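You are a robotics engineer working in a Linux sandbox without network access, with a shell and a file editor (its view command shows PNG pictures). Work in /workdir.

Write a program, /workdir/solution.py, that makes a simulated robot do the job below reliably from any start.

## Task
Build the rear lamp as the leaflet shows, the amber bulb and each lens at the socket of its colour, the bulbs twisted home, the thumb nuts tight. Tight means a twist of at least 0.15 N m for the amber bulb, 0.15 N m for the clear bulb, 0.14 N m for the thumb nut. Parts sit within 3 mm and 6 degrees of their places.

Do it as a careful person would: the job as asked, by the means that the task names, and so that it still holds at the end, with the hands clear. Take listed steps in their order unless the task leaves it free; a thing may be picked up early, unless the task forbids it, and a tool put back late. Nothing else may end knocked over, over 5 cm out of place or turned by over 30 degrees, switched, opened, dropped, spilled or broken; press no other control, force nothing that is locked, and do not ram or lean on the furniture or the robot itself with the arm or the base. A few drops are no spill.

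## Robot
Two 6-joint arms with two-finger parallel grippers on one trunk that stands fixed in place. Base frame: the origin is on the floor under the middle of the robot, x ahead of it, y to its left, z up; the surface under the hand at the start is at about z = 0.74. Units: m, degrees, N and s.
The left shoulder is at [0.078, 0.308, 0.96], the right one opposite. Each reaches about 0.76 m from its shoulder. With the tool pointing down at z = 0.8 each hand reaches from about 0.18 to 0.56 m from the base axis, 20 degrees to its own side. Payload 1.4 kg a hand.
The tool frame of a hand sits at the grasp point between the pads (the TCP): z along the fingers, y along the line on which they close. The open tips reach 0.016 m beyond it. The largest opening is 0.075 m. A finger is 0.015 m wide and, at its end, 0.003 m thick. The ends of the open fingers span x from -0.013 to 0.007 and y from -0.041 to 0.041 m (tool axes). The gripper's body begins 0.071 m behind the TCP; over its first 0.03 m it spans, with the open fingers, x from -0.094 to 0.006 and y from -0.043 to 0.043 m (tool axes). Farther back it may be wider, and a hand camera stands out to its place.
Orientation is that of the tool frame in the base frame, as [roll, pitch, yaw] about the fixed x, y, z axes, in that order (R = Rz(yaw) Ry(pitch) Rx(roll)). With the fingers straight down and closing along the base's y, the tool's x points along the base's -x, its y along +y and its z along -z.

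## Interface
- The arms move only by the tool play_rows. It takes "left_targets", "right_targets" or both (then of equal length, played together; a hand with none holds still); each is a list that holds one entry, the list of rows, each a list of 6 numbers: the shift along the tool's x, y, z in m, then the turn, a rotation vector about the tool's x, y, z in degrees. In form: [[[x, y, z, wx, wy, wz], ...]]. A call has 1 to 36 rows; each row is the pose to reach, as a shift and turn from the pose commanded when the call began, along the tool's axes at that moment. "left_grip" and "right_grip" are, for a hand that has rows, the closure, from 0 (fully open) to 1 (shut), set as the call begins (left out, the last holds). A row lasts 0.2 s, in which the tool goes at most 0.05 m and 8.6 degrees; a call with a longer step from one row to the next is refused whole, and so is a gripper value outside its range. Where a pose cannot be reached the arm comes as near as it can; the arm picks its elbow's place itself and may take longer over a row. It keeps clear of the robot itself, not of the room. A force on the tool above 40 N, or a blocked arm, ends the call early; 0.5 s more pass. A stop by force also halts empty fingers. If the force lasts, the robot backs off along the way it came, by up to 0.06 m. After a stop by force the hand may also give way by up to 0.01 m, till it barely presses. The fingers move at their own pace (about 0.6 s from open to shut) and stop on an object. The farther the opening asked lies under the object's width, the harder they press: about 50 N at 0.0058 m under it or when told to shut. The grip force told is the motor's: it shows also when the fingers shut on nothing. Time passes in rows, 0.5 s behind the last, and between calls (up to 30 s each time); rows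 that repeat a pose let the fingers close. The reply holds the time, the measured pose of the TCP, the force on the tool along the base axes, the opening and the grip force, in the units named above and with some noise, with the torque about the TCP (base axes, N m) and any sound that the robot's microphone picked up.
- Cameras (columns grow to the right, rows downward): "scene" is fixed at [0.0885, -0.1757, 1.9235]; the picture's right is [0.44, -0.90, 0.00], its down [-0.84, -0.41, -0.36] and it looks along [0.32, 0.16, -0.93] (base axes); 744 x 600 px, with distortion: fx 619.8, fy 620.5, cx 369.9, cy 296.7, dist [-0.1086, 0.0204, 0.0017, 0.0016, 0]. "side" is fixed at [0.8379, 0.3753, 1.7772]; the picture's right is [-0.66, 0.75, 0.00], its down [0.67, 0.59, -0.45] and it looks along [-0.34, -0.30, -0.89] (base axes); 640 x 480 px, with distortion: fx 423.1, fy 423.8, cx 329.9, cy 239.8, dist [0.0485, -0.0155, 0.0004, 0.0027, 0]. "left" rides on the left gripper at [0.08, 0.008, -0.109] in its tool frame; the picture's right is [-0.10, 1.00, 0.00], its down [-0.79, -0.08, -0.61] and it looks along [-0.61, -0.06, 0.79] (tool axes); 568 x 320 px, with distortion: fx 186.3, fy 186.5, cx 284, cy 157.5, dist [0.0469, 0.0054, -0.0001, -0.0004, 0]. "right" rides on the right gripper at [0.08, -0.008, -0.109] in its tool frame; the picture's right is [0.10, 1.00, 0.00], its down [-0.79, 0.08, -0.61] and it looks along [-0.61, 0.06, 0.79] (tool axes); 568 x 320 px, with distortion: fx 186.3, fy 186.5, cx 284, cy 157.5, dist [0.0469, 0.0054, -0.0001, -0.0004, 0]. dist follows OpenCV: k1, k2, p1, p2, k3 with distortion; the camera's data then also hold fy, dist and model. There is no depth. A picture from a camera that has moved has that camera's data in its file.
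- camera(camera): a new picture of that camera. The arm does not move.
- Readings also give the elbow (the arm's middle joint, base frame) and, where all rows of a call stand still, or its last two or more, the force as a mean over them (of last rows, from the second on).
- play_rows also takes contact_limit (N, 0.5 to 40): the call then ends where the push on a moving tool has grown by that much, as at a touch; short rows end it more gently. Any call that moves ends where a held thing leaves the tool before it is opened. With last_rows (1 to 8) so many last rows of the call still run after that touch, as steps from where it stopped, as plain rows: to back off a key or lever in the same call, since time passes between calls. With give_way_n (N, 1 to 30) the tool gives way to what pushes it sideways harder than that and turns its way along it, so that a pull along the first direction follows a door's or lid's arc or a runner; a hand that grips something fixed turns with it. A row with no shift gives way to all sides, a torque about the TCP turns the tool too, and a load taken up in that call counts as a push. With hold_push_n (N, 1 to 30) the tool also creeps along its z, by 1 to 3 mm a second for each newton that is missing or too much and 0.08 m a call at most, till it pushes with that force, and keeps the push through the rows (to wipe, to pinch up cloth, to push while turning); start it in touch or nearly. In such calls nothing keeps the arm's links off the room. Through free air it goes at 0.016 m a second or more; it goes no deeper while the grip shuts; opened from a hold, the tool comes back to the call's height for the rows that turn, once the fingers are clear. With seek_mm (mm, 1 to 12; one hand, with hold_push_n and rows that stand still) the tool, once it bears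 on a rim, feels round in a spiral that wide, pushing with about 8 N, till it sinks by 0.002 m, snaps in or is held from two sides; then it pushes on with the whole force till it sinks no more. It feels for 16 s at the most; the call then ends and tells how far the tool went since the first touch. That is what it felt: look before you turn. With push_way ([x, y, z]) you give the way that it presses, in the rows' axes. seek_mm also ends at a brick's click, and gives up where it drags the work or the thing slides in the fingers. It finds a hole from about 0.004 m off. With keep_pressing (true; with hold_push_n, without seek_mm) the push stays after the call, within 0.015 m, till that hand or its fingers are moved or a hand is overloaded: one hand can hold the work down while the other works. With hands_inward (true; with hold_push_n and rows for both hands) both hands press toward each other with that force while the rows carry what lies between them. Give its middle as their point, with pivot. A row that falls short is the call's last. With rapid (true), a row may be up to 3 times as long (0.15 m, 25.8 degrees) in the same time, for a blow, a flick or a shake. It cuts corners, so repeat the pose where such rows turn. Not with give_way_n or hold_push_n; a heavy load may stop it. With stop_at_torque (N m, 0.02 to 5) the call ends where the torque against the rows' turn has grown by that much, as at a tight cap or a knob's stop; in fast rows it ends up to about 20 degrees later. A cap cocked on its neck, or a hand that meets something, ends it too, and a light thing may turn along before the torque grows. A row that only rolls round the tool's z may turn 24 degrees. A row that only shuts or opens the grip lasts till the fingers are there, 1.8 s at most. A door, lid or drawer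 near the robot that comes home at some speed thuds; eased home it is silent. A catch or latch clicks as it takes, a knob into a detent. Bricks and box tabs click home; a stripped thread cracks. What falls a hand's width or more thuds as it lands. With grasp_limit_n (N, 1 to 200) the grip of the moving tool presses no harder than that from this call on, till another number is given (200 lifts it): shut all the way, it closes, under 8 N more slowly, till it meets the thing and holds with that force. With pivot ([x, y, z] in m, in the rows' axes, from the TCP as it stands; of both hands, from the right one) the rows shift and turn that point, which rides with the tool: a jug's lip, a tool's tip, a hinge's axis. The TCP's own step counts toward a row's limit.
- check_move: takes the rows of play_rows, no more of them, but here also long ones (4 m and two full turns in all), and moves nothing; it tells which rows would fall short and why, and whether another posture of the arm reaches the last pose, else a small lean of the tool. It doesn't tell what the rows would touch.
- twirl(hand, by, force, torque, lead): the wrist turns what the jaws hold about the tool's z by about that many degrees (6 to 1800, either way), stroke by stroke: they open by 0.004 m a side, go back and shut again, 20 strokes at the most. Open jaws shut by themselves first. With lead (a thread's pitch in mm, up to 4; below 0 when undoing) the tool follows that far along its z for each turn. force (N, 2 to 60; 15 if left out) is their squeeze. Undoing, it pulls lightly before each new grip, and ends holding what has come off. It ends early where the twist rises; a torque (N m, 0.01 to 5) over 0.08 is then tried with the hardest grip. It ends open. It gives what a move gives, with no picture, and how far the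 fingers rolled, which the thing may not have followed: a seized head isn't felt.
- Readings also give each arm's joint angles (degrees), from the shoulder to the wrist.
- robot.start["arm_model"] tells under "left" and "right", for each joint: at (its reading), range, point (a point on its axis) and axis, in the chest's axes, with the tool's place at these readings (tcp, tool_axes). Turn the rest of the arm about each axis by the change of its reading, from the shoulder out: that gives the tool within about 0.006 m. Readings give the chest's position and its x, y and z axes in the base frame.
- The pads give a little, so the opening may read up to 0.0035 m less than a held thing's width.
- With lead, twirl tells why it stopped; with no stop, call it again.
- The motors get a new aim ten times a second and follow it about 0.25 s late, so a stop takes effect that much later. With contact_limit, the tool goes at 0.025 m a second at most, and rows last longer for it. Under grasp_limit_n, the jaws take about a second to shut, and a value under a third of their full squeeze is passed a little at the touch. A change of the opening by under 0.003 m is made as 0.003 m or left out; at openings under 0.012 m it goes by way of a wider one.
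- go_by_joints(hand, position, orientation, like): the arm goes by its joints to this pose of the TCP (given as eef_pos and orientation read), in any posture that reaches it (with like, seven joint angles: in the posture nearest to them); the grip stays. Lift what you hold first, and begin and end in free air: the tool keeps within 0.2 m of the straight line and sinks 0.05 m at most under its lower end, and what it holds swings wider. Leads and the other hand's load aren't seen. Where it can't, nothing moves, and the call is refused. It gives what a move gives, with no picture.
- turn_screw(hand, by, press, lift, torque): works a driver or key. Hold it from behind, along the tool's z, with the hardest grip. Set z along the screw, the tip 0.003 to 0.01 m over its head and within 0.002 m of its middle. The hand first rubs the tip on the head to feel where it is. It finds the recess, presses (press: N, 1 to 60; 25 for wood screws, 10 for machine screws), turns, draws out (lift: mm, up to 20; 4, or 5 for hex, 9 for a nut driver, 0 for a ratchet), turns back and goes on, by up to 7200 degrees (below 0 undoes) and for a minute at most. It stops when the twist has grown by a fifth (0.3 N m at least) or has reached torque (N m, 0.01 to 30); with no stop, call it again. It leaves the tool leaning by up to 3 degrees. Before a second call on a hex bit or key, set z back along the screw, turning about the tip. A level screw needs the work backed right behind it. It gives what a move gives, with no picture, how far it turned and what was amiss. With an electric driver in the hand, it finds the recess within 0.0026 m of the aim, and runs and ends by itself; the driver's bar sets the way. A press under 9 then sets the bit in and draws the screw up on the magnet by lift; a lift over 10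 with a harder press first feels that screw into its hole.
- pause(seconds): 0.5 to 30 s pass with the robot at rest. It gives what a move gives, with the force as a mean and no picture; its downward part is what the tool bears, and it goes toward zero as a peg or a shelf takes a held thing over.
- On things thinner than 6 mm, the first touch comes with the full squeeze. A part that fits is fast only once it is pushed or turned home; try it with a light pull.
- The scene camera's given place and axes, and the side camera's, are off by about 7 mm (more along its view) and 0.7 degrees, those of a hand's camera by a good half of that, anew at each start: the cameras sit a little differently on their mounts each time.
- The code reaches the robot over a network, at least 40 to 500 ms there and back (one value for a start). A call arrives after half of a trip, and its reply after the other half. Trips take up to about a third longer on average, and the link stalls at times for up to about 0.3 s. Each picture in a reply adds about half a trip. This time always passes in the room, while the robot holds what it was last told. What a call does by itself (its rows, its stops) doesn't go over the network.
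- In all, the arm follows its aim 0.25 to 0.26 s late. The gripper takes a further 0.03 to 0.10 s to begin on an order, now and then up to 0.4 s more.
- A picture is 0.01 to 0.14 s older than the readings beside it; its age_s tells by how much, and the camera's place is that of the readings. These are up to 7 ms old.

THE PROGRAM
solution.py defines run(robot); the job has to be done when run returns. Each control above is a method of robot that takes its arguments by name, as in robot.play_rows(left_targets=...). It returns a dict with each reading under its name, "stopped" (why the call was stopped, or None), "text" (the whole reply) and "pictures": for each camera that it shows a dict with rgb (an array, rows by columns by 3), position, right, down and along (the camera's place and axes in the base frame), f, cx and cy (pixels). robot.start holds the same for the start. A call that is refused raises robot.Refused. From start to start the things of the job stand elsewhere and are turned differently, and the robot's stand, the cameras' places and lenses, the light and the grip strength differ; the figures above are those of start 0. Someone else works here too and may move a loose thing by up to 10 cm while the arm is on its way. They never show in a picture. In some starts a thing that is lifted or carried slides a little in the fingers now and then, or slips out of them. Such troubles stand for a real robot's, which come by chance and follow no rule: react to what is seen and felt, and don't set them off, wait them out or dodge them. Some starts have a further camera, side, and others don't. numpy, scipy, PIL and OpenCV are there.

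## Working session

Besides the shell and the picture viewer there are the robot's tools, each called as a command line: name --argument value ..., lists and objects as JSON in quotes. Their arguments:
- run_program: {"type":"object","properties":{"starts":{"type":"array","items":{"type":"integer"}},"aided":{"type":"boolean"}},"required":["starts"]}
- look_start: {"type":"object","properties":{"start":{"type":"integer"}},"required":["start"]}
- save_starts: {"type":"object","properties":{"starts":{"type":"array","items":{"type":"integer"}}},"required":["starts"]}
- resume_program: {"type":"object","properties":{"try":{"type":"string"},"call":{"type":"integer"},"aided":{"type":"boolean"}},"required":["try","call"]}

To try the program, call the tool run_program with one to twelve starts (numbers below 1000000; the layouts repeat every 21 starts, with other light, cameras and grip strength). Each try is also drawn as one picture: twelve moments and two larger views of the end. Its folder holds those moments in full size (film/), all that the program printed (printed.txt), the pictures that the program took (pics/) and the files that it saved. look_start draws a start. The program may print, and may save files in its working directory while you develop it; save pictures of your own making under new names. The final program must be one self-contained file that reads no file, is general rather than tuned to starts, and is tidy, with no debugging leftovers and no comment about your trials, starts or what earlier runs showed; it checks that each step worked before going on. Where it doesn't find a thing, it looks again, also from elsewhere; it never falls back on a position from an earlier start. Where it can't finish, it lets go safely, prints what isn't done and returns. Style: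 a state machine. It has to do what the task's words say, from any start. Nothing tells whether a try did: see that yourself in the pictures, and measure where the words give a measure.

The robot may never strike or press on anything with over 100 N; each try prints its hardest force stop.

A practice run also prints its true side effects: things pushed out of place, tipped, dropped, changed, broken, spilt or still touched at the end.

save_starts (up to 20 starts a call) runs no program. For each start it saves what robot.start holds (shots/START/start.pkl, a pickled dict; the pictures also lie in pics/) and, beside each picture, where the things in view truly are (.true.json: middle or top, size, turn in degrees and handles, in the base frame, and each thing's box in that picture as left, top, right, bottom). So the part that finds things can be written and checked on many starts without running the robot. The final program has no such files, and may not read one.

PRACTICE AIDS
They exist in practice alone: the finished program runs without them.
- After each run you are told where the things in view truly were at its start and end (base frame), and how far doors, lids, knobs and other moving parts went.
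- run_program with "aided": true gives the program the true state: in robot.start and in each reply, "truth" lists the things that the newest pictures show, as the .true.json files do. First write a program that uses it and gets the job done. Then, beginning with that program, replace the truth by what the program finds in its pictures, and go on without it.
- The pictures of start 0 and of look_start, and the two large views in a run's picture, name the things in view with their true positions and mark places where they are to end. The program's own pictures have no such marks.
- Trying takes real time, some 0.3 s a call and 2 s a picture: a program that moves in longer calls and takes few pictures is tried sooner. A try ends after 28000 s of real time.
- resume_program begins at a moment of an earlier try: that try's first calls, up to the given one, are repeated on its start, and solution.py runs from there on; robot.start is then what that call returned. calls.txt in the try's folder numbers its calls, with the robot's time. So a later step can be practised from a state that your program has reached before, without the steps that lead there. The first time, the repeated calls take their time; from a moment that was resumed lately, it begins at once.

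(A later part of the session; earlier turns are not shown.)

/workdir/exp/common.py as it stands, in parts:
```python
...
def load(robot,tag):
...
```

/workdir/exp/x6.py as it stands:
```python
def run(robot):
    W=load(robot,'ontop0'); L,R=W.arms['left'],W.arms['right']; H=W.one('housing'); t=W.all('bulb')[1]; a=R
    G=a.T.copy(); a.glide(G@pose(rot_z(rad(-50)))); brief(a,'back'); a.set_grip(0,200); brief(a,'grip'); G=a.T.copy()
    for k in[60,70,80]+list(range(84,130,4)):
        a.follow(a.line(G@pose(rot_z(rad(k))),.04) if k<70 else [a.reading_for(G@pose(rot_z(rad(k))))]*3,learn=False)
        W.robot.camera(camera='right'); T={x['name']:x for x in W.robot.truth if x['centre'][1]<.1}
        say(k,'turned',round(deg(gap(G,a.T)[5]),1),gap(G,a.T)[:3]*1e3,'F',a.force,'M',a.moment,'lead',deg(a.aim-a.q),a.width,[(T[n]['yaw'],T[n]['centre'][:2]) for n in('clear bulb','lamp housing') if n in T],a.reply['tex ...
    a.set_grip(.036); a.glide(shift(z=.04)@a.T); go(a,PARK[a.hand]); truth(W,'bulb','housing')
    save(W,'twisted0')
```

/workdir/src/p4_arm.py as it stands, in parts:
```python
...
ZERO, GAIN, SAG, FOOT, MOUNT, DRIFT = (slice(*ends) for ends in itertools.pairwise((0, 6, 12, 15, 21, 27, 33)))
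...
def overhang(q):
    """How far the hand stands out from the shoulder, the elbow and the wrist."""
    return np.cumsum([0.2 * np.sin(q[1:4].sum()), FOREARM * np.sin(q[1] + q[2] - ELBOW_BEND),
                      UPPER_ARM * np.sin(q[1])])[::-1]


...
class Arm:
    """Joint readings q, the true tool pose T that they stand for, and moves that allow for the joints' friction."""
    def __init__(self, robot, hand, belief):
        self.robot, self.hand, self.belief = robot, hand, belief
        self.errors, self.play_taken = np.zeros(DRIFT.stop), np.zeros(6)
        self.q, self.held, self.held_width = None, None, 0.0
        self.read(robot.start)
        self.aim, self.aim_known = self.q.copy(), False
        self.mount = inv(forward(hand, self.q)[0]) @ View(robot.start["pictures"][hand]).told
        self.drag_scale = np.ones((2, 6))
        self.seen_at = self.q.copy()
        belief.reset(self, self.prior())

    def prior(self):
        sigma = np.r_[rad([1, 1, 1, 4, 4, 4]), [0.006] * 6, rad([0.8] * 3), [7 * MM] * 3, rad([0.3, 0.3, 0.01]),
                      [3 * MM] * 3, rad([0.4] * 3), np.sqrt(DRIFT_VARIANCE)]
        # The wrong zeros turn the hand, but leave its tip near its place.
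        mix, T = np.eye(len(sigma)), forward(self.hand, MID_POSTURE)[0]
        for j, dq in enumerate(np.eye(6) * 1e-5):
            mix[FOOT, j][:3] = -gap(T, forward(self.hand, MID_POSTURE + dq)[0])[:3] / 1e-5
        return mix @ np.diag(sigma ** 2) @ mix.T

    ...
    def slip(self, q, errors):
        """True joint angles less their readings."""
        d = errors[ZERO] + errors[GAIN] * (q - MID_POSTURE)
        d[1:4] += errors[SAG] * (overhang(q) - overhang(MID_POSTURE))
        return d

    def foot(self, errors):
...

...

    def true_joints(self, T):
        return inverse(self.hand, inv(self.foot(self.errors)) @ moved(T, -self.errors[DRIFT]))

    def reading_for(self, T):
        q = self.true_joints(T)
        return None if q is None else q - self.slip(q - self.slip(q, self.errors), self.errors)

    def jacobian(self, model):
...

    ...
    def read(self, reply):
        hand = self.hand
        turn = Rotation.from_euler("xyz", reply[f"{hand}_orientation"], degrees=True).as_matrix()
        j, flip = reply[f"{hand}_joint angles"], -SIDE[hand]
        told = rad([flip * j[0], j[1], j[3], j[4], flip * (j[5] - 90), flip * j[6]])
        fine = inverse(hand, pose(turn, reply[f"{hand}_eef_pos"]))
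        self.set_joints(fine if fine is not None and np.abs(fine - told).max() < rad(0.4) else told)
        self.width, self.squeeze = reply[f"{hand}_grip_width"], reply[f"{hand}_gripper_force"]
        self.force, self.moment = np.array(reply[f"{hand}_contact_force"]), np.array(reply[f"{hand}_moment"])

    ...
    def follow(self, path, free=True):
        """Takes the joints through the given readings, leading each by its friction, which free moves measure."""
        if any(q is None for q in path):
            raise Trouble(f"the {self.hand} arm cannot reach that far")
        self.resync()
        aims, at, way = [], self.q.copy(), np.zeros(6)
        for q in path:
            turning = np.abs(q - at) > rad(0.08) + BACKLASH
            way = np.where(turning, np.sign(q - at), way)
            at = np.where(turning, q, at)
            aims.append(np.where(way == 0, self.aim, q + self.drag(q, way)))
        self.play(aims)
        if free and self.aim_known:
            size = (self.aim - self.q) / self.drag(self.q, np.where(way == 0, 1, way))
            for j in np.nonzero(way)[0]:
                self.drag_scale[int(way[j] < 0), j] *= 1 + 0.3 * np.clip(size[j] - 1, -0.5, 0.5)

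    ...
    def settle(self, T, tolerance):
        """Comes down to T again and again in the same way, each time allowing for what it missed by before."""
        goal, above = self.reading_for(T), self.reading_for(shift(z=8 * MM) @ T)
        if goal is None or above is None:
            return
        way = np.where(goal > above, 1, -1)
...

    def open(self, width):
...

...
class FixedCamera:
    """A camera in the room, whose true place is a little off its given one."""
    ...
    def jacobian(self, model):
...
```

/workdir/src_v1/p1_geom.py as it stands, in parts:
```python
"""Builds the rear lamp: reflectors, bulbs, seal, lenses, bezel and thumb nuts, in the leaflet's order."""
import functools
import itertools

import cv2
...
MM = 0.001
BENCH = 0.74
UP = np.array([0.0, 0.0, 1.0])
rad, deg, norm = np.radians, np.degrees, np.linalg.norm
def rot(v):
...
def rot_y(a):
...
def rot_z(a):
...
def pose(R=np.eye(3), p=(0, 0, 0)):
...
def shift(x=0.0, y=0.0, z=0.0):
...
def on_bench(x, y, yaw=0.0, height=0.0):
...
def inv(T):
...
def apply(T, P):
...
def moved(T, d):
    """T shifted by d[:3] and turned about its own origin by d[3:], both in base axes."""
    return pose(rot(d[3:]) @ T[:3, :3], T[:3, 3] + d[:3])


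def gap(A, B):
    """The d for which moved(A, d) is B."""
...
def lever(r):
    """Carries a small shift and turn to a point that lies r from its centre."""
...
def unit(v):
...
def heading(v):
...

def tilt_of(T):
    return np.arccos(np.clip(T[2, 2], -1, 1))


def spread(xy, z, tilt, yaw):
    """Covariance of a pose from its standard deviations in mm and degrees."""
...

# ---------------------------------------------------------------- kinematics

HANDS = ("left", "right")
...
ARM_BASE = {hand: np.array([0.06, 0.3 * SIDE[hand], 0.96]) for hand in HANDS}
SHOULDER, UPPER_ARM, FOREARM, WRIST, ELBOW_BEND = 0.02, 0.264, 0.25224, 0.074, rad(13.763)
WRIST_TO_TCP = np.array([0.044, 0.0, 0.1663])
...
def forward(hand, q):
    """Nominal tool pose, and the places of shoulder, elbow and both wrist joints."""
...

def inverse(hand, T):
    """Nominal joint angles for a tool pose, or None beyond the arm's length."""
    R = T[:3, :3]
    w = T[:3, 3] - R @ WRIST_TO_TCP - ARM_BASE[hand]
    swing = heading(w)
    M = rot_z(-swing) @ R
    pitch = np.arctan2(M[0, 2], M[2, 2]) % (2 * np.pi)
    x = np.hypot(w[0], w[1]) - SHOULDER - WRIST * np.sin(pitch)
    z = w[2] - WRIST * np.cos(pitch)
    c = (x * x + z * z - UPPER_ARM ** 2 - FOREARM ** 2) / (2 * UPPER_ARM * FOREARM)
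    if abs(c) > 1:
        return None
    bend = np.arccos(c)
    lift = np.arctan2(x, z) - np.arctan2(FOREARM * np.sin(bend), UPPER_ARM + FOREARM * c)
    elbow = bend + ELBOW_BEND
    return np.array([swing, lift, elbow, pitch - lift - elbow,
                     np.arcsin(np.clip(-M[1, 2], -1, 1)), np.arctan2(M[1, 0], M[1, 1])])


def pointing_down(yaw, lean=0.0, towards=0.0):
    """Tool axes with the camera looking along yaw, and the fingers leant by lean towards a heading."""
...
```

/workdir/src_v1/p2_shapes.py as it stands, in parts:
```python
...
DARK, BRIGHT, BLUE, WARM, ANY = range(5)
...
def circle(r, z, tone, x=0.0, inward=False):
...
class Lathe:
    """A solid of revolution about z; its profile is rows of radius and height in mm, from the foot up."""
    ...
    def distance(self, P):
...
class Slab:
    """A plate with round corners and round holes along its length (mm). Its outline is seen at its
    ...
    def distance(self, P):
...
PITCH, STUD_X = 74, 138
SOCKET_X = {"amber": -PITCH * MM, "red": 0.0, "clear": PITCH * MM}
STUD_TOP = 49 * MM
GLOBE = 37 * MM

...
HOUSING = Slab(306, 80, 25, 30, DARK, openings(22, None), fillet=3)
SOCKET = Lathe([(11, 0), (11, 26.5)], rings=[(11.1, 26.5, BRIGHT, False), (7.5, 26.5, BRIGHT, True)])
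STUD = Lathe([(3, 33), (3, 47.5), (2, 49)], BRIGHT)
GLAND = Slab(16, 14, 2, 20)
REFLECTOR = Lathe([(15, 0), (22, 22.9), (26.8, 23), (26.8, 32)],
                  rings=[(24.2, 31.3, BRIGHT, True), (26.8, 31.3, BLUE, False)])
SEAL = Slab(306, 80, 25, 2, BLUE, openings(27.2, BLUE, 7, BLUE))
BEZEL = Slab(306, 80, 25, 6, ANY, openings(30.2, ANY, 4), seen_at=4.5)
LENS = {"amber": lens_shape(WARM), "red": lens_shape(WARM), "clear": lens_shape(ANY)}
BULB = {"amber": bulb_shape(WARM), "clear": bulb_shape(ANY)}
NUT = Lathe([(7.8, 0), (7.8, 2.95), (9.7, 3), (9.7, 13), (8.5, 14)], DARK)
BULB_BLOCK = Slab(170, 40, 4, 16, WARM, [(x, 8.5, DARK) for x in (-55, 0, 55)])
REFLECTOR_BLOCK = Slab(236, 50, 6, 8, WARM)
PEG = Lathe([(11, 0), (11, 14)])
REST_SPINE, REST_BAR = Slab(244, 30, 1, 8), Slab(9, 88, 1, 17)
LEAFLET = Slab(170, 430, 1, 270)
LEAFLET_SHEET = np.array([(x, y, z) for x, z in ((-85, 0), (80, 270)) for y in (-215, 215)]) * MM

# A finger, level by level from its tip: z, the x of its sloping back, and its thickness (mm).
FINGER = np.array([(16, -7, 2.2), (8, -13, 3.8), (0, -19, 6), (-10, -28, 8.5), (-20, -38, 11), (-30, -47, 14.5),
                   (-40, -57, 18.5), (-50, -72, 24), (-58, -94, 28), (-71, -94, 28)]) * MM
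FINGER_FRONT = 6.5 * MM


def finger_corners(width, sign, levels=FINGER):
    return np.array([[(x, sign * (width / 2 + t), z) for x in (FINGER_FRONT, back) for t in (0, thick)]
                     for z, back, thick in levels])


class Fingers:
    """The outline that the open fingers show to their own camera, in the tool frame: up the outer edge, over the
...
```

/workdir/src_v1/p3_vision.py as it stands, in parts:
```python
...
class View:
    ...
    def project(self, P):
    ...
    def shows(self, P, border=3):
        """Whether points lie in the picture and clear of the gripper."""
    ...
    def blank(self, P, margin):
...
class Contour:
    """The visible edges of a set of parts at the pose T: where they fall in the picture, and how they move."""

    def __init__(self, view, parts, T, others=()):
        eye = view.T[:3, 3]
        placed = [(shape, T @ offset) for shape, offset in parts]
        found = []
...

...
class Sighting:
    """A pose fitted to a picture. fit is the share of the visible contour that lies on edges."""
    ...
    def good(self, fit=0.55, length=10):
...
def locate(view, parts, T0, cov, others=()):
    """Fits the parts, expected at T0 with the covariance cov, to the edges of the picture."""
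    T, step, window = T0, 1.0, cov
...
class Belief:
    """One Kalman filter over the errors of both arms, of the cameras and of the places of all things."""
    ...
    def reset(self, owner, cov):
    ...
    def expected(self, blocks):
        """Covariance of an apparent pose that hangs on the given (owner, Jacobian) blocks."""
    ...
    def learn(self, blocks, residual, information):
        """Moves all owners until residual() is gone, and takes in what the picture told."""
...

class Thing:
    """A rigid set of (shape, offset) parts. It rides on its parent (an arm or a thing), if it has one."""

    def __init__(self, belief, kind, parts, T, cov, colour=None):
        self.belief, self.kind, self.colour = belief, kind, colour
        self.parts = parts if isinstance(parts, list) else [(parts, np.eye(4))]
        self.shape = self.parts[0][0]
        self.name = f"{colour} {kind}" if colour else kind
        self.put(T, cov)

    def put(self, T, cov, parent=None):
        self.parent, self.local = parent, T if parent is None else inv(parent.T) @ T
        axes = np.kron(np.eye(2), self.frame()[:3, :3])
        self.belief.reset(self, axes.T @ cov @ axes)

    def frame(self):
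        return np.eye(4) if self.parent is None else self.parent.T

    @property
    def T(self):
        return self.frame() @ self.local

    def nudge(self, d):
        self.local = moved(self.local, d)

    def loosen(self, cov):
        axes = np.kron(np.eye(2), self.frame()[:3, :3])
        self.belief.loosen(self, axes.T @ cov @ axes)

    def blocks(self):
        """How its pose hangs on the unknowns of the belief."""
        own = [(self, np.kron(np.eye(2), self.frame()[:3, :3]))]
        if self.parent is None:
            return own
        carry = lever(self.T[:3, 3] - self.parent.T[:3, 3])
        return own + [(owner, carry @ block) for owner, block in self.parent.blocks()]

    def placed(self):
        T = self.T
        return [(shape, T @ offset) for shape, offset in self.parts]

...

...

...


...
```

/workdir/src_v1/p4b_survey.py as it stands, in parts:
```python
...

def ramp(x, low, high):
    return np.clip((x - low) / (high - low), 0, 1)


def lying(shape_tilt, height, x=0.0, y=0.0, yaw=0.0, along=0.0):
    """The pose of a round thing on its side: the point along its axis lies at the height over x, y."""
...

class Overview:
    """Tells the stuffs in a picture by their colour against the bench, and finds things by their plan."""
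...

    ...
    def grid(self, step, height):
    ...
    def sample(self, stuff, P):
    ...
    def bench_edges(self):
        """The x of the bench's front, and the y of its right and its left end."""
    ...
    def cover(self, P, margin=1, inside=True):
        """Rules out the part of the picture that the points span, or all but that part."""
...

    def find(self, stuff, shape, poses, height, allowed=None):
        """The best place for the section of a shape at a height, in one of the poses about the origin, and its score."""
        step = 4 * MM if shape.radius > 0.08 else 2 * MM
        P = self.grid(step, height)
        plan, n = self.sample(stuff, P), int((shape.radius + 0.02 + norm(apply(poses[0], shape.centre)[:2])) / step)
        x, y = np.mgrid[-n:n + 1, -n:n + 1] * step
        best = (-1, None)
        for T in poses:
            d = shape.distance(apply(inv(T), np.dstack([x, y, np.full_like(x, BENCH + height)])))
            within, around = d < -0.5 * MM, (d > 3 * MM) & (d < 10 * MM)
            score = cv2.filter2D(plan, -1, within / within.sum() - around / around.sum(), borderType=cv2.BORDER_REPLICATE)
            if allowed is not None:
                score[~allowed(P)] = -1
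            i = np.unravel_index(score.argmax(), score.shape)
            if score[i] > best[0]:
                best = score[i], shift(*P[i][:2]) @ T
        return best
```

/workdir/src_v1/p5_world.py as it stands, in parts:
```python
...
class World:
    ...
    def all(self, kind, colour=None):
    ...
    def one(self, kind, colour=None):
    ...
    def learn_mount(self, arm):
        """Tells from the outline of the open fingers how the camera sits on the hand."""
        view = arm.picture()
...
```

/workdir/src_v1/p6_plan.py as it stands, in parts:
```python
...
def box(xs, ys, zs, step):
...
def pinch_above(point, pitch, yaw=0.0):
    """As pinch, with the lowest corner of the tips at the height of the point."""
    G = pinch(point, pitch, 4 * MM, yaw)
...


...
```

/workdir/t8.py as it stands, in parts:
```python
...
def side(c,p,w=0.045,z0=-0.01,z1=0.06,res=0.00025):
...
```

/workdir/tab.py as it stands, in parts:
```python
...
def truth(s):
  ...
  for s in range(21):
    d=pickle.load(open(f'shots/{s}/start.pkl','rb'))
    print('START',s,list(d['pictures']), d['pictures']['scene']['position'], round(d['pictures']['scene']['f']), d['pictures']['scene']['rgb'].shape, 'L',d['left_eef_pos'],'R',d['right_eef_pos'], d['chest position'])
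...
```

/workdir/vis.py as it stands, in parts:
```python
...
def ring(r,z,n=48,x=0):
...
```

View /workdir/v/m1.png

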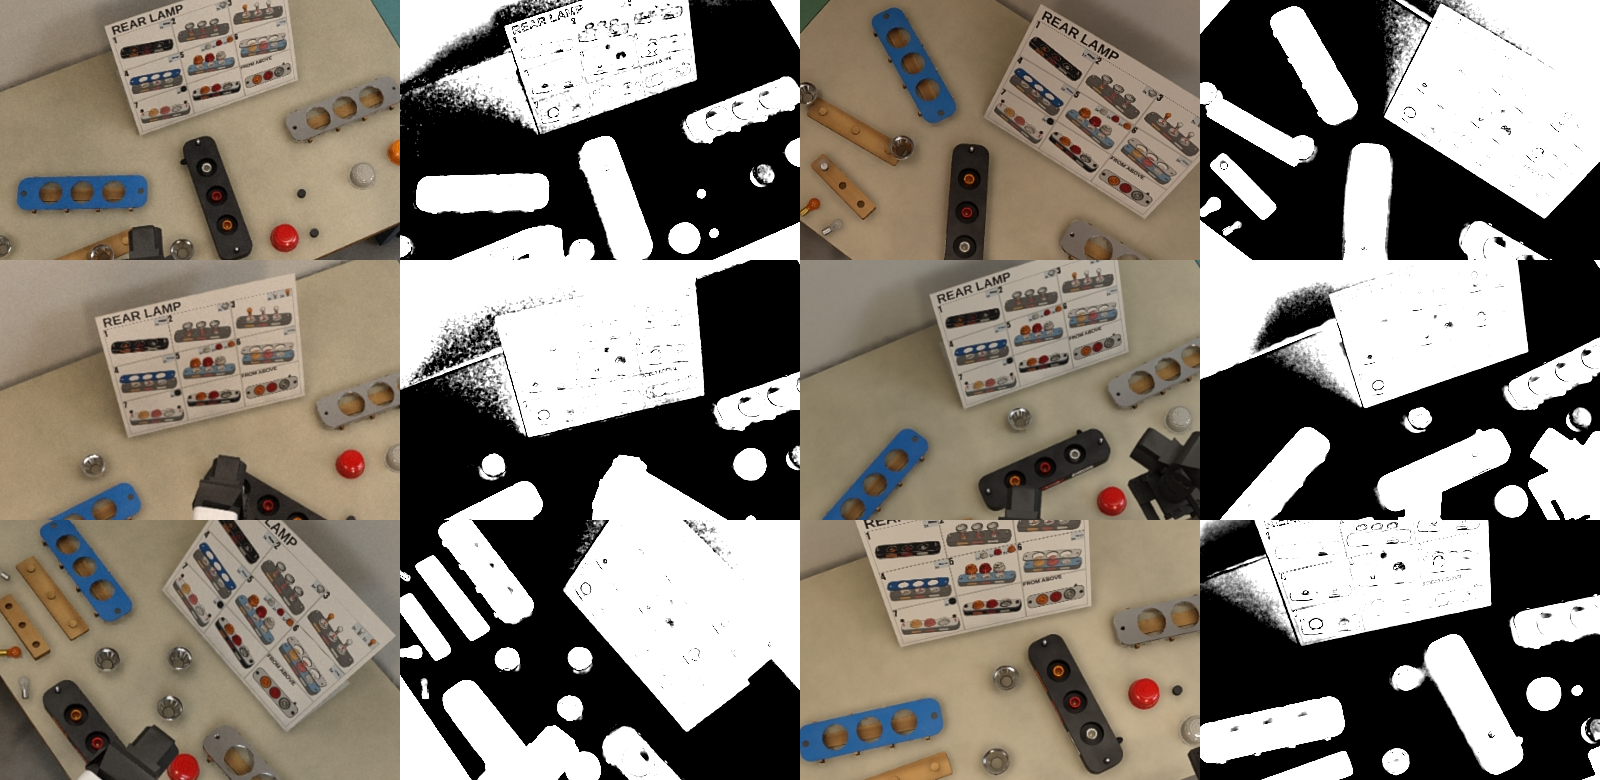

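```bash
cd /workdir && python3 - <<'E'
s=open('src/p1_geom.py').read()
a=s.index('def inverse(hand, T):'); b=s.index('def pointing_down')
s=s[:a]+'''def inverse(hand, T):
    """Nominal joint angles for a tool pose, or for a stack of them; NaN beyond the arm's length."""
    R = T[..., :3, :3]
    w = T[..., :3, 3] - R @ WRIST_TO_TCP - ARM_BASE[hand]
    swing = np.arctan2(w[..., 1], w[..., 0])
    c, s = np.cos(swing)[..., None], np.sin(swing)[..., None]
    ahead, across = c * R[..., 0, :] + s * R[..., 1, :], c * R[..., 1, :] - s * R[..., 0, :]
    pitch = np.arctan2(ahead[..., 2], R[..., 2, 2]) % (2 * np.pi)
    x = np.hypot(w[..., 0], w[..., 1]) - SHOULDER - WRIST * np.sin(pitch)
    z = w[..., 2] - WRIST * np.cos(pitch)
    c = (x * x + z * z - UPPER_ARM ** 2 - FOREARM ** 2) / (2 * UPPER_ARM * FOREARM)
    bend = np.arccos(np.where(np.abs(c) <= 1, c, np.nan))
    lift = np.arctan2(x, z) - np.arctan2(FOREARM * np.sin(bend), UPPER_ARM + FOREARM * c)
    elbow = bend + ELBOW_BEND
    return np.stack([swing, lift, elbow, pitch - lift - elbow, np.arcsin(np.clip(-across[..., 2], -1, 1)),
                     np.arctan2(across[..., 0], across[..., 1])], -1)


'''+s[b:]
s=s.replace('''    return pose(rot(d[3:]) @ T[:3, :3], T[:3, 3] + d[:3])
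''','''    out = T.copy()
    out[..., :3, :3], out[..., :3, 3] = rot(d[3:]) @ T[..., :3, :3], T[..., :3, 3] + d[:3]
    return out
''')
s=s.replace('import functools\nimport itertools\n','import collections\nimport enum\nimport functools\nimport itertools\n')
s=s.replace('''def tilt_of(T):''','''def ramp(x, low, high):
    return np.clip((x - low) / (high - low), 0, 1)


def tilt_of(T):''')
s=s.replace('''# ---------------------------------------------------------------- kinematics''','''def box(xs, ys, zs, step=1000):
    """Points on the faces of a box that is given in mm."""
    axes = [np.linspace(a, b, int(np.ceil((b - a) / step)) + 1) for a, b in (xs, ys, zs)]
    P = np.array(list(itertools.product(*axes)))
    return P[((P == P.min(0)) | (P == P.max(0))).any(1)] * MM


# ---------------------------------------------------------------- kinematics''')
open('src/p1_geom.py','w').write(s)

s=open('src/p4_arm.py').read()
s=s.replace('''    return np.cumsum([0.2 * np.sin(q[1:4].sum()), FOREARM * np.sin(q[1] + q[2] - ELBOW_BEND),
                      UPPER_ARM * np.sin(q[1])])[::-1]
''','''    links = np.sin(np.cumsum(q[..., 1:4], -1) - (0, ELBOW_BEND, 0)) * (UPPER_ARM, FOREARM, 0.2)
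    return np.cumsum(links[..., ::-1], -1)[..., ::-1]
''')
s=s.replace("d[1:4] += errors[SAG]","d[..., 1:4] += errors[SAG]")
s=s.replace('''    def true_joints(self, T):
        return inverse(self.hand, inv(self.foot(self.errors)) @ moved(T, -self.errors[DRIFT]))

    def reading_for(self, T):
        q = self.true_joints(T)
        return None if q is None else q - self.slip(q - self.slip(q, self.errors), self.errors)
''','''    def reading_for(self, T):
        q = inverse(self.hand, inv(self.foot(self.errors)) @ moved(T, -self.errors[DRIFT]))
        return q - self.slip(q - self.slip(q, self.errors), self.errors)
''')
s=s.replace("fine if fine is not None and np.abs","fine if np.abs")
s=s.replace("if any(q is None for q in path):","if np.isnan(path).any():")
s=s.replace("if goal is None or above is None:","if np.isnan([goal, above]).any():")
s=s.replace('''        self.seen_at = self.q.copy()
        view.T = self.camera(self.errors)
        return view
''','''        self.seen_at = self.q.copy()
        view.T = self.camera(self.errors)
        return view

    def bulk(self):
        """Sets of points that each span one piece of the arm."""
        joints, around = forward(self.hand, self.q)[1], box((-55, 55), (-55, 55), (-55, 55))
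        return ([np.vstack([a + around, b + around]) for a, b in itertools.pairwise(joints)]
                + [apply(self.T, box((-110, 15), (-80, 80), (-190, 20))),
                   apply(self.T, box((0, 110), (-30, 30), (-140, -90)))])
''')
open('src/p4_arm.py','w').write(s)

s=open('src/p2_shapes.py').read()
s=s.replace('''SOCKET_X = {"amber": -PITCH * MM, "red": 0.0, "clear": PITCH * MM}
STUD_TOP = 49 * MM
''','''SOCKETS, STUDS = np.array([-PITCH, 0, PITCH]) * MM, np.array([-STUD_X, STUD_X]) * MM
''')
s=s.replace('''PEG = Lathe([(11, 0), (11, 14)])
''','')
s=s.replace('''LEAFLET = Slab(170, 430, 1, 270)
LEAFLET_SHEET = np.array([(x, y, z) for x, z in ((-85, 0), (80, 270)) for y in (-215, 215)]) * MM
''','''LEAFLET_FOOT, LEAFLET_SHEET = Slab(50, 430, 1, 20), Slab(315, 430, 1, 4)
''')
s=s.replace('''SEAL = Slab''','''SEATED_REFLECTOR = Lathe([(15, 0), (22, 22.9), (26.8, 23), (26.8, 32)],
                         rings=[(24.2, 31.3, BRIGHT, True), (26.8, 31.3, BRIGHT, False)])
SEAL = Slab''')
s=s.replace('''FINGER_FRONT = 6.5 * MM
''','''FINGER_FRONT = 6.5 * MM
TIP = np.array([(FINGER_FRONT, 0, FINGER[0, 0]), (FINGER[0, 1], 0, FINGER[0, 0])])
''')
s=s.replace('''def finger_corners(width, sign, levels=FINGER):
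    return np.array([[(x, sign * (width / 2 + t), z) for x in (FINGER_FRONT, back) for t in (0, thick)]
                     for z, back, thick in levels])
''','''def finger_corners(width, sign):
    return np.array([[(x, sign * (width / 2 + t), z) for x in (FINGER_FRONT, back) for t in (0, thick)]
                     for z, back, thick in FINGER])


@functools.cache
def gripper_cloud(millimetres):
    """Points on fingers, body and camera in the tool frame, at an opening."""
    camera = pose(rot_y(-np.arctan2(0.61, 0.79)), (0.08, 0, -0.109))
    points = [box((-94, 6), (-45, 45), (-101, -71), 15), box((-74, -14), (-30, 30), (-170, -110), 20),
              apply(camera, box((-10, 10), (-26, 26), (-21, 0), 11)), box((0, 60), (-10, 10), (-135, -120), 20)]
    for z in np.r_[16:-12:-4, -12:-72:-10] * MM:
        back, thick = (np.interp(-z, -FINGER[:, 0], FINGER[:, k]) for k in (1, 2))
        xs = np.linspace(back, FINGER_FRONT, 4 if z > -0.02 else 7)
        points.append([(x, sign * (millimetres * MM / 2 + t), z) for x in xs for t in (0, thick) for sign in (1, -1)])
    return np.vstack(points)
''')
open('src/p2_shapes.py','w').write(s)

s=open('src/p3_vision.py').read()
s=s[:s.index('class Thing:')]+'''class Thing:
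    """A rigid set of (shape, offset) pieces. It rides on its parent (an arm or a thing), if it has one."""

    def __init__(self, belief, name, shape, extras=()):
        self.belief, self.name, self.shape, self.extras = belief, name, shape, list(extras)
        self.put(np.eye(4), np.zeros((6, 6)))

    def put(self, T, cov, parent=None):
        self.parent, self.local = parent, T if parent is None else inv(parent.T) @ T
        self.belief.reset(self, self.axes().T @ cov @ self.axes())

    def loosen(self, cov):
        self.belief.loosen(self, self.axes().T @ cov @ self.axes())

    def nudge(self, d):
        self.local = moved(self.local, d)

    def axes(self):
        return np.eye(6) if self.parent is None else np.kron(np.eye(2), self.parent.T[:3, :3])

    @property
    def T(self):
        return self.local if self.parent is None else self.parent.T @ self.local

    def blocks(self):
        """How its pose hangs on the unknowns of the belief."""
        if self.parent is None:
            return [(self, self.axes())]
        carry = lever(self.T[:3, 3] - self.parent.T[:3, 3])
        return [(self, self.axes())] + [(owner, carry @ block) for owner, block in self.parent.blocks()]

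    def pieces(self):
        return [(self.shape, np.eye(4))] + self.extras

    def placed(self):
        T = self.T
        return [(shape, T @ offset) for shape, offset in self.pieces()]

    def cloud(self):
        return np.vstack([apply(A, shape.cloud) for shape, A in self.placed()])

    def middle(self):
        return apply(self.T, self.shape.centre)


'''
s=s.replace('''set of parts at the pose T''','''set of pieces at the pose T''').replace('view, parts, T','view, pieces, T').replace('in parts]','in pieces]').replace('Fits the parts','Fits the pieces')
open('src/p3_vision.py','w').write(s)

s=open('src/p4b_survey.py').read()
a=s.index('def ramp'); b=s.index('class Overview')
s=s[:a]+s[b:]
a=s.index('    def find(self')
s=s[:a]+'''    def find(self, stuff, shape, poses, height, allowed=None):
        """The best score for the section of a shape at a height, in one of the poses about the origin, and its pose."""
        long = shape.radius > 0.08
        step = 4 * MM if long else 2 * MM
        P = self.grid(step, height)
        plan, n = self.sample(stuff, P), int((shape.radius + 0.02) / step)
        x, y = np.mgrid[-n:n + 1, -n:n + 1] * step
        barred = np.zeros(plan.shape, bool) if allowed is None else ~allowed(P)
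        found = []
        for T in poses:
            local = apply(inv(T), np.dstack([x, y, np.full_like(x, BENCH + height)]))
            d = shape.distance(local)
            within, around = d < -0.5 * MM, (d > 3 * MM) & (d < 10 * MM)
            ends = np.abs(local[..., 0]) > shape.half[0] - shape.corner / 2 if long else x > 0
            kernel = within / within.sum() - sum(side / side.sum() for side in (around & ends, around & ~ends)) / 2
            score = np.where(barred, -1, cv2.filter2D(plan, -1, kernel, borderType=cv2.BORDER_REPLICATE))
            i = np.unravel_index(score.argmax(), score.shape)
            found.append((score[i], shift(*P[i][:2]) @ T))
        return max(found, key=lambda option: option[0])


'''
open('src/p4b_survey.py','w').write(s)
E
rm src/p5_world.py src/p6_plan.py
cat > src/p5a_parts.py <<'E'
# ---------------------------------------------------------------- the things of the job

class Status(enum.IntEnum):
    LOST = 0        # its place is unknown
    SPOTTED = 1     # found by its colour and plan
    KNOWN = 2       # its outline was fitted in a picture from nearby
    SEATED = 3      # in the lamp
    DONE = 4        # in the lamp, and checked or turned home


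def turns(count, span=2 * np.pi):
    return [rot_z(a) for a in np.arange(count) * span / count]


ALL_ROUND = np.array([pose(R) for R in turns(36)])
END_FOR_END = np.array([pose(R) for R in turns(2)])

# A way to hold a part: the tool's pose in the part's frame.
Grip = collections.namedtuple("Grip", "tool cost")
# A way in which a part may lie, with its covariance; the unusual ones must fit better by their handicap.
Stance = collections.namedtuple("Stance", "T cov handicap")


def pinch(point, pitch, depth, yaw=0.0):
    """The tool, leant by pitch degrees, with a point between its pads and depth short of their tips."""
    return pose(pointing_down(yaw, rad(pitch), yaw), point) @ shift(z=depth - FINGER[0, 0])


def pinch_above(point, pitch, yaw=0.0):
    """As pinch, with the lowest corner of the tips at the height of the point."""
    G = pinch(point, pitch, 4 * MM, yaw)
    return shift(z=point[2] - apply(G, TIP)[:, 2].min()) @ G


class Item(Thing):
    """A thing that is looked for on the bench, by its stuff and by its section at a height."""
    stuff, section, raised = "other", 0.0, 0.0
    headings = turns(45, np.pi)
    doubt = spread(5, 0.3, 0.1, 2)

    def __init__(self, belief, name, shape, extras=()):
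        super().__init__(belief, name, shape, extras)
        self.status = Status.LOST

    def resting(self, R, x, y, floor=0.0):
        """Its pose with the axes R, its middle over x, y and its lowest point at the height floor."""
        p = (x, y, 0) - R @ self.shape.centre
        return pose(R, (p[0], p[1], BENCH + floor - (self.shape.cloud @ R[2]).min()))

    def spot(self, overview, world):
        poses = [self.resting(R, 0, 0, self.raised) for R in self.headings]
        return overview.find(self.stuff, self.shape, poses, self.raised + self.section)

    def stances(self, world):
        return [Stance(self.T, spread(30, 0.1, 0.1, 8), 0.15)]


class Leaflet(Item):
    section, headings = 10 * MM, [rot_z(a) for a in rad(np.arange(-24, 25, 1.5))]

    def __init__(self, belief):
        super().__init__(belief, "leaflet", LEAFLET_FOOT, [(LEAFLET_SHEET, pose(rot_y(rad(-59)), (0.056, 0, 0.135)))])


class Block(Item):
    stuff, section = "wood", 6 * MM


class Rest(Item):
    """The rack that a plate lies on at the start."""

    def __init__(self, belief, plate):
        super().__init__(belief, f"rest of the {plate.name}", REST_SPINE,
                         [(REST_BAR, shift(x)) for x in (-0.115, -0.037, 0.037, 0.115)])
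        self.put(shift(z=-plate.raised) @ plate.T, spread(0.1, 0.1, 0.01, 0.01))
        self.status = Status.KNOWN


class Housing(Item):
    stuff, section = "black", 20 * MM

    def __init__(self, belief):
        glands = [(GLAND, spin @ shift(0.108, 0.047, 0.004)) for spin in END_FOR_END]
        super().__init__(belief, "housing", HOUSING,
                         glands + [(SOCKET, shift(x)) for x in SOCKETS] + [(STUD, shift(x)) for x in STUDS])
        self.sockets = {}

    def spot(self, overview, world):
        top = next((plate for plate in (world.bezel, world.seal) if plate.parent is self), None)
        if top is None:
            score, T = super().spot(overview, world)
        else:
            poses = [on_bench(0, 0, heading(R[:, 0]), top.seat) for R in self.headings]
            score, T = overview.find(top.stuff, top.shape, poses, top.seat + top.section)
            T = shift(z=-top.seat) @ T
        return score, T @ END_FOR_END[int(T[:3, 0] @ self.T[:3, 0] < 0)]

    def read_sockets(self, view):
        """Tells the colour of each socket, if the picture shows all three."""
        rings = [apply(self.T, circle(9.3 * MM, 26.5 * MM, 0, x)[:, :3]) for x in SOCKETS]
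        if all(view.shows(ring).mean() > 0.7 for ring in rings):
            pixels = [np.round(view.project(ring[view.shows(ring)])).astype(int) for ring in rings]
            r, g, b = np.log([view.rgb[u[:, 1], u[:, 0]].mean(0) + 4 for u in pixels]).T
            clear = np.argmin(r - b)
            red, amber = sorted({0, 1, 2} - {clear}, key=lambda i: g[i] - b[i])
            self.sockets = {"amber": SOCKETS[amber], "red": SOCKETS[red], "clear": SOCKETS[clear]}


class Part(Item):
    """A loose part of the lamp. Heights are those of its foot over the bench, when it is over its seat:
    it hovers for a last look, is aimed down to aim, and has gone in if it is no higher than entered."""
    headings, spins = turns(1), ALL_ROUND
    side_tilt = None
    in_hand = spread(1.2, 0.8, 1.5, 1.5)
    seat_x = 0.0

    def upright(self, x, y, floor=0.0):
        return self.resting(np.eye(3), x, y, floor)

    def on_side(self, x, y, count, floor=0.0):
        return [self.resting(R @ rot_y(rad(self.side_tilt)), x, y, floor) for R in turns(count)]

    def stance(self, T, cov, handicap):
        carry = lever(T[:3, 3] - apply(T, self.shape.centre))
        return Stance(T, carry @ cov @ carry.T, handicap)

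    def stances(self, world):
        x, y, _ = self.middle()
        floors = world.floors(self)
        found = [self.stance(self.upright(x, y, floor), spread(7, 0.3, 0.2, 0.1), 0.03) for floor in floors]
        found += [self.stance(self.upright(x, y, floor), spread(7, 5, 9, 0.1), 0.1) for floor in floors[-1:]]
        if self.side_tilt:
            found += [self.stance(T, spread(7, 1, 3, 12), 0.15) for T in self.on_side(x, y, 12)]
        return found

    def set_downs(self, x, y):
        return [self.upright(x, y)]


class Reflector(Part):
    stuff, section, side_tilt = "chrome", 26 * MM, 62.8
    grips = [Grip(pinch_above((0, 0, 25.5 * MM), p), (p / 30) ** 2) for p in range(-45, 66, 5)]
    widths, opening, release, force = (46 * MM, 57 * MM), 68 * MM, 63 * MM, 15
    seat, hover, aim, entered = 8 * MM, 42 * MM, 5 * MM, 14 * MM

    def __init__(self, belief):
        super().__init__(belief, "reflector", REFLECTOR)


class Bulb(Part):
    side_tilt = 82
    grips = [Grip(pinch((0, 0, GLOBE), sign * p, 6 * MM), (p / 50) ** 2) for p in range(0, 131, 5) for sign in (1, -1)]
    widths, opening, release, force = (20 * MM, 28 * MM), 40 * MM, 36 * MM, 15
    seat, hover, aim, entered = 13 * MM, 36 * MM, 9 * MM, 19 * MM
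    in_hand = spread(1.2, 0.8, 3, 3)
    lead, most_turn, turn_opening = 0.0, 260, 38 * MM

    def __init__(self, belief, colour):
        super().__init__(belief, f"{colour} bulb", BULB[colour])
        self.colour, self.stuff, self.turned = colour, "amber" if colour == "amber" else "grey", 0.0

    def spot(self, overview, world):
        found = [overview.find(self.stuff, self.shape, self.on_side(0, 0, 24), 11 * MM)]
        holes = world.bulb_holes()
        if len(holes):
            found.append(overview.find(self.stuff, self.shape, [self.upright(0, 0, 4 * MM)], 4 * MM + GLOBE,
                                       lambda P: norm(P[..., None, :2] - holes, axis=-1).min(-1) < 7 * MM))
        return max(found, key=lambda option: option[0])

    def stances(self, world):
        x, y, _ = self.middle()
        found = [self.stance(T, spread(6, 1, 3, 12), 0.03)
                 for floor in world.floors(self) for T in self.on_side(x, y, 12, floor)]
        return found + [self.stance(self.upright(*hole, 4 * MM), spread(2.5, 1, 2, 0.1), 0.0)
                        for hole in world.bulb_holes() if norm(hole - (x, y)) < 0.035]

    def set_downs(self, x, y):
        return self.on_side(x, y, 8)

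    def turn_grip(self, pitch, yaw):
        return pinch((0, 0, self.seat + GLOBE), pitch, 6.5 * MM, yaw)


class Lens(Part):
    section = 18 * MM
    grips = [Grip(pinch_above((0, 0, 11 * MM), p), (p / 30) ** 2) for p in range(-20, 56, 5)]
    widths, opening, release, force = (52 * MM, 62 * MM), 73 * MM, 67 * MM, 15
    seat, hover, aim, entered = 32 * MM, 52 * MM, 29 * MM, 35.5 * MM

    def __init__(self, belief, colour):
        super().__init__(belief, f"{colour} lens", LENS[colour])
        self.colour = self.stuff = colour


class Nut(Part):
    stuff, section = "black", 9 * MM
    grips = [Grip(pinch_above((0, 0, 4 * MM), p), (p / 18) ** 2) for p in range(-10, 51, 5)]
    widths, opening, release, force = (15 * MM, 22 * MM), 36 * MM, 30 * MM, 20
    seat, hover, aim, entered = 48 * MM, 56 * MM, 43 * MM, 52 * MM
    in_hand = spread(1.5, 0.4, 0.7, 0.7)
    lead, most_turn, turn_opening = 1 * MM, 3400, 32 * MM

    def __init__(self, belief):
        super().__init__(belief, "thumb nut", NUT)
        self.turned = 0.0

    def turn_grip(self, pitch, yaw):
        return pinch_above((0, 0, self.seat - min(self.turned / 360, 6) * self.lead + 5 * MM), pitch, yaw)


class Plate(Part):
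    """Is held by the web between two holes, and drops the last of its way, as the fingers cannot follow."""
    headings, spins, raised = Item.headings, END_FOR_END, 17 * MM
    in_hand = spread(1.5, 1, 1.5, 1.5)

    @staticmethod
    def web_grips(depth):
        return [Grip(pinch((PITCH / 2 * MM, 0, 0), p, depth / np.cos(rad(p)), yaw), (p / 30) ** 2)
                for p in range(-30, 61, 5) for yaw in (np.pi / 2, -np.pi / 2)]

    def stances(self, world):
        x, y, _ = self.middle()
        R = rot_z(heading(self.T[:3, 0]))
        return [Stance(self.resting(R, x, y, self.raised), spread(25, 0.3, 0.2, 8), 0.1),
                Stance(self.T, spread(15, 10, 5, 8), 0.15)]

    def set_downs(self, x, y):
        return []


class Seal(Plate):
    stuff, section, grips = "blue", 1 * MM, Plate.web_grips(3 * MM)
    widths, opening, release, force = (14 * MM, 29 * MM), 36 * MM, 27 * MM, 25
    seat, hover, aim, entered = 30 * MM, 66 * MM, 47 * MM, 53 * MM

    def __init__(self, belief):
        super().__init__(belief, "seal", SEAL)


class Bezel(Plate):
    stuff, section, grips = "grey", 4 * MM, Plate.web_grips(5 * MM)
    widths, opening, release, force = (10 * MM, 25 * MM), 30 * MM, 20 * MM, 40
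    seat, hover, aim, entered = 36 * MM, 80 * MM, 65 * MM, 71 * MM

    def __init__(self, belief):
        super().__init__(belief, "bezel", BEZEL)


E
cat > src/p5b_world.py <<'E'
# ---------------------------------------------------------------- the world as known

class World:
    """Both arms, the cameras and all things, kept up to date by pictures."""

    def __init__(self, robot):
        self.belief = belief = Belief()
        self.arms = [Arm(robot, hand, belief) for hand in HANDS]
        self.cameras = [FixedCamera(robot, name, belief) for name in ("scene", "side") if name in robot.start["pictures"]]
        self.housing, self.seal, self.bezel = Housing(belief), Seal(belief), Bezel(belief)
        self.leaflet = Leaflet(belief)
        self.blocks = [Block(belief, "reflector block", REFLECTOR_BLOCK), Block(belief, "bulb block", BULB_BLOCK)]
        self.lenses = [Lens(belief, colour) for colour in ("red", "amber", "clear")]
        self.reflectors = [Reflector(belief) for _ in SOCKETS]
        self.nuts = [Nut(belief) for _ in STUDS]
        self.bulbs = [Bulb(belief, colour) for colour in ("amber", "clear", "clear")]
        self.small_parts = self.lenses + self.reflectors + self.nuts + self.bulbs
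        self.items = [self.housing, self.seal, self.bezel, self.leaflet] + self.blocks + self.small_parts
        self.rests, self.false_hits, self.edges = {}, [], None

    def things(self, *ignore):
        """All things whose place is known, at least roughly."""
        return [t for t in self.items + list(self.rests.values()) if t.status > Status.LOST and t not in ignore]

    def bulb_holes(self):
        block = self.blocks[1]
        holes = apply(block.T, [(x, 0, 0) for x, _ in block.shape.holes])[:, :2]
        return holes if block.status > Status.LOST else holes[:0]

    def floors(self, part):
        """The heights of the bench and of the broad things that a part may be lying on."""
        below = [t for t in self.things(part, self.leaflet) if isinstance(t.shape, Slab)
                 and (np.abs(apply(inv(t.T), part.middle())[:2]) < t.shape.half + 0.015).all()]
        return [0.0] + sorted(t.T[2, 3] + t.shape.height - BENCH for t in below)[-1:]

    # Finding things in the whole picture

    def survey(self, eye):
        """Looks for all lost things in one picture of a fixed camera or a hand."""
        view = self.picture(eye)
        overview = Overview(view)
        if eye is self.cameras[0]:
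            self.edges = overview.bench_edges()
        front, right, left = self.edges
        overview.cover([(x, y, BENCH) for x in (front - 0.02, Overview.FAR) for y in (right + 6 * MM, left - 6 * MM)],
                       0, inside=False)
        for P in self.false_hits + [P for arm in self.arms if eye in self.cameras for P in arm.bulk()]:
            overview.cover(P)
        for thing in self.things():
            self.rule_out(overview, thing)
        for item in self.items:
            if item.status == Status.LOST:
                self.spot(eye, overview, item)

    def spot(self, eye, overview, item):
        free = overview.free
        if item is self.blocks[1] and self.blocks[0].status > Status.LOST:
            overview.cover(self.blocks[0].cloud())
        score, T = item.spot(overview, self)
        overview.free = free
        if score < 0.25:
            return
        item.put(T, item.doubt + spread(60, 0, 0, 0))
        sight = unit(T[:3, 3] - overview.view.T[:3, 3])
        information = np.zeros((6, 6))
        information[:3, :3] = (np.eye(3) - np.outer(sight, sight)) / (3 * MM) ** 2
        self.take_in(eye, overview.view, item, Sighting(T, information))
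        item.status = Status.SPOTTED
        self.rule_out(overview, item)

    def rule_out(self, overview, thing):
        """Keeps the search for other things off this one. Parts may stand on the blocks, so these stay open."""
        if not isinstance(thing, Block):
            P = thing.cloud()
            P = np.vstack([P, P * (1, 1, 0) + UP * BENCH]) if isinstance(thing.shape, Slab) else P
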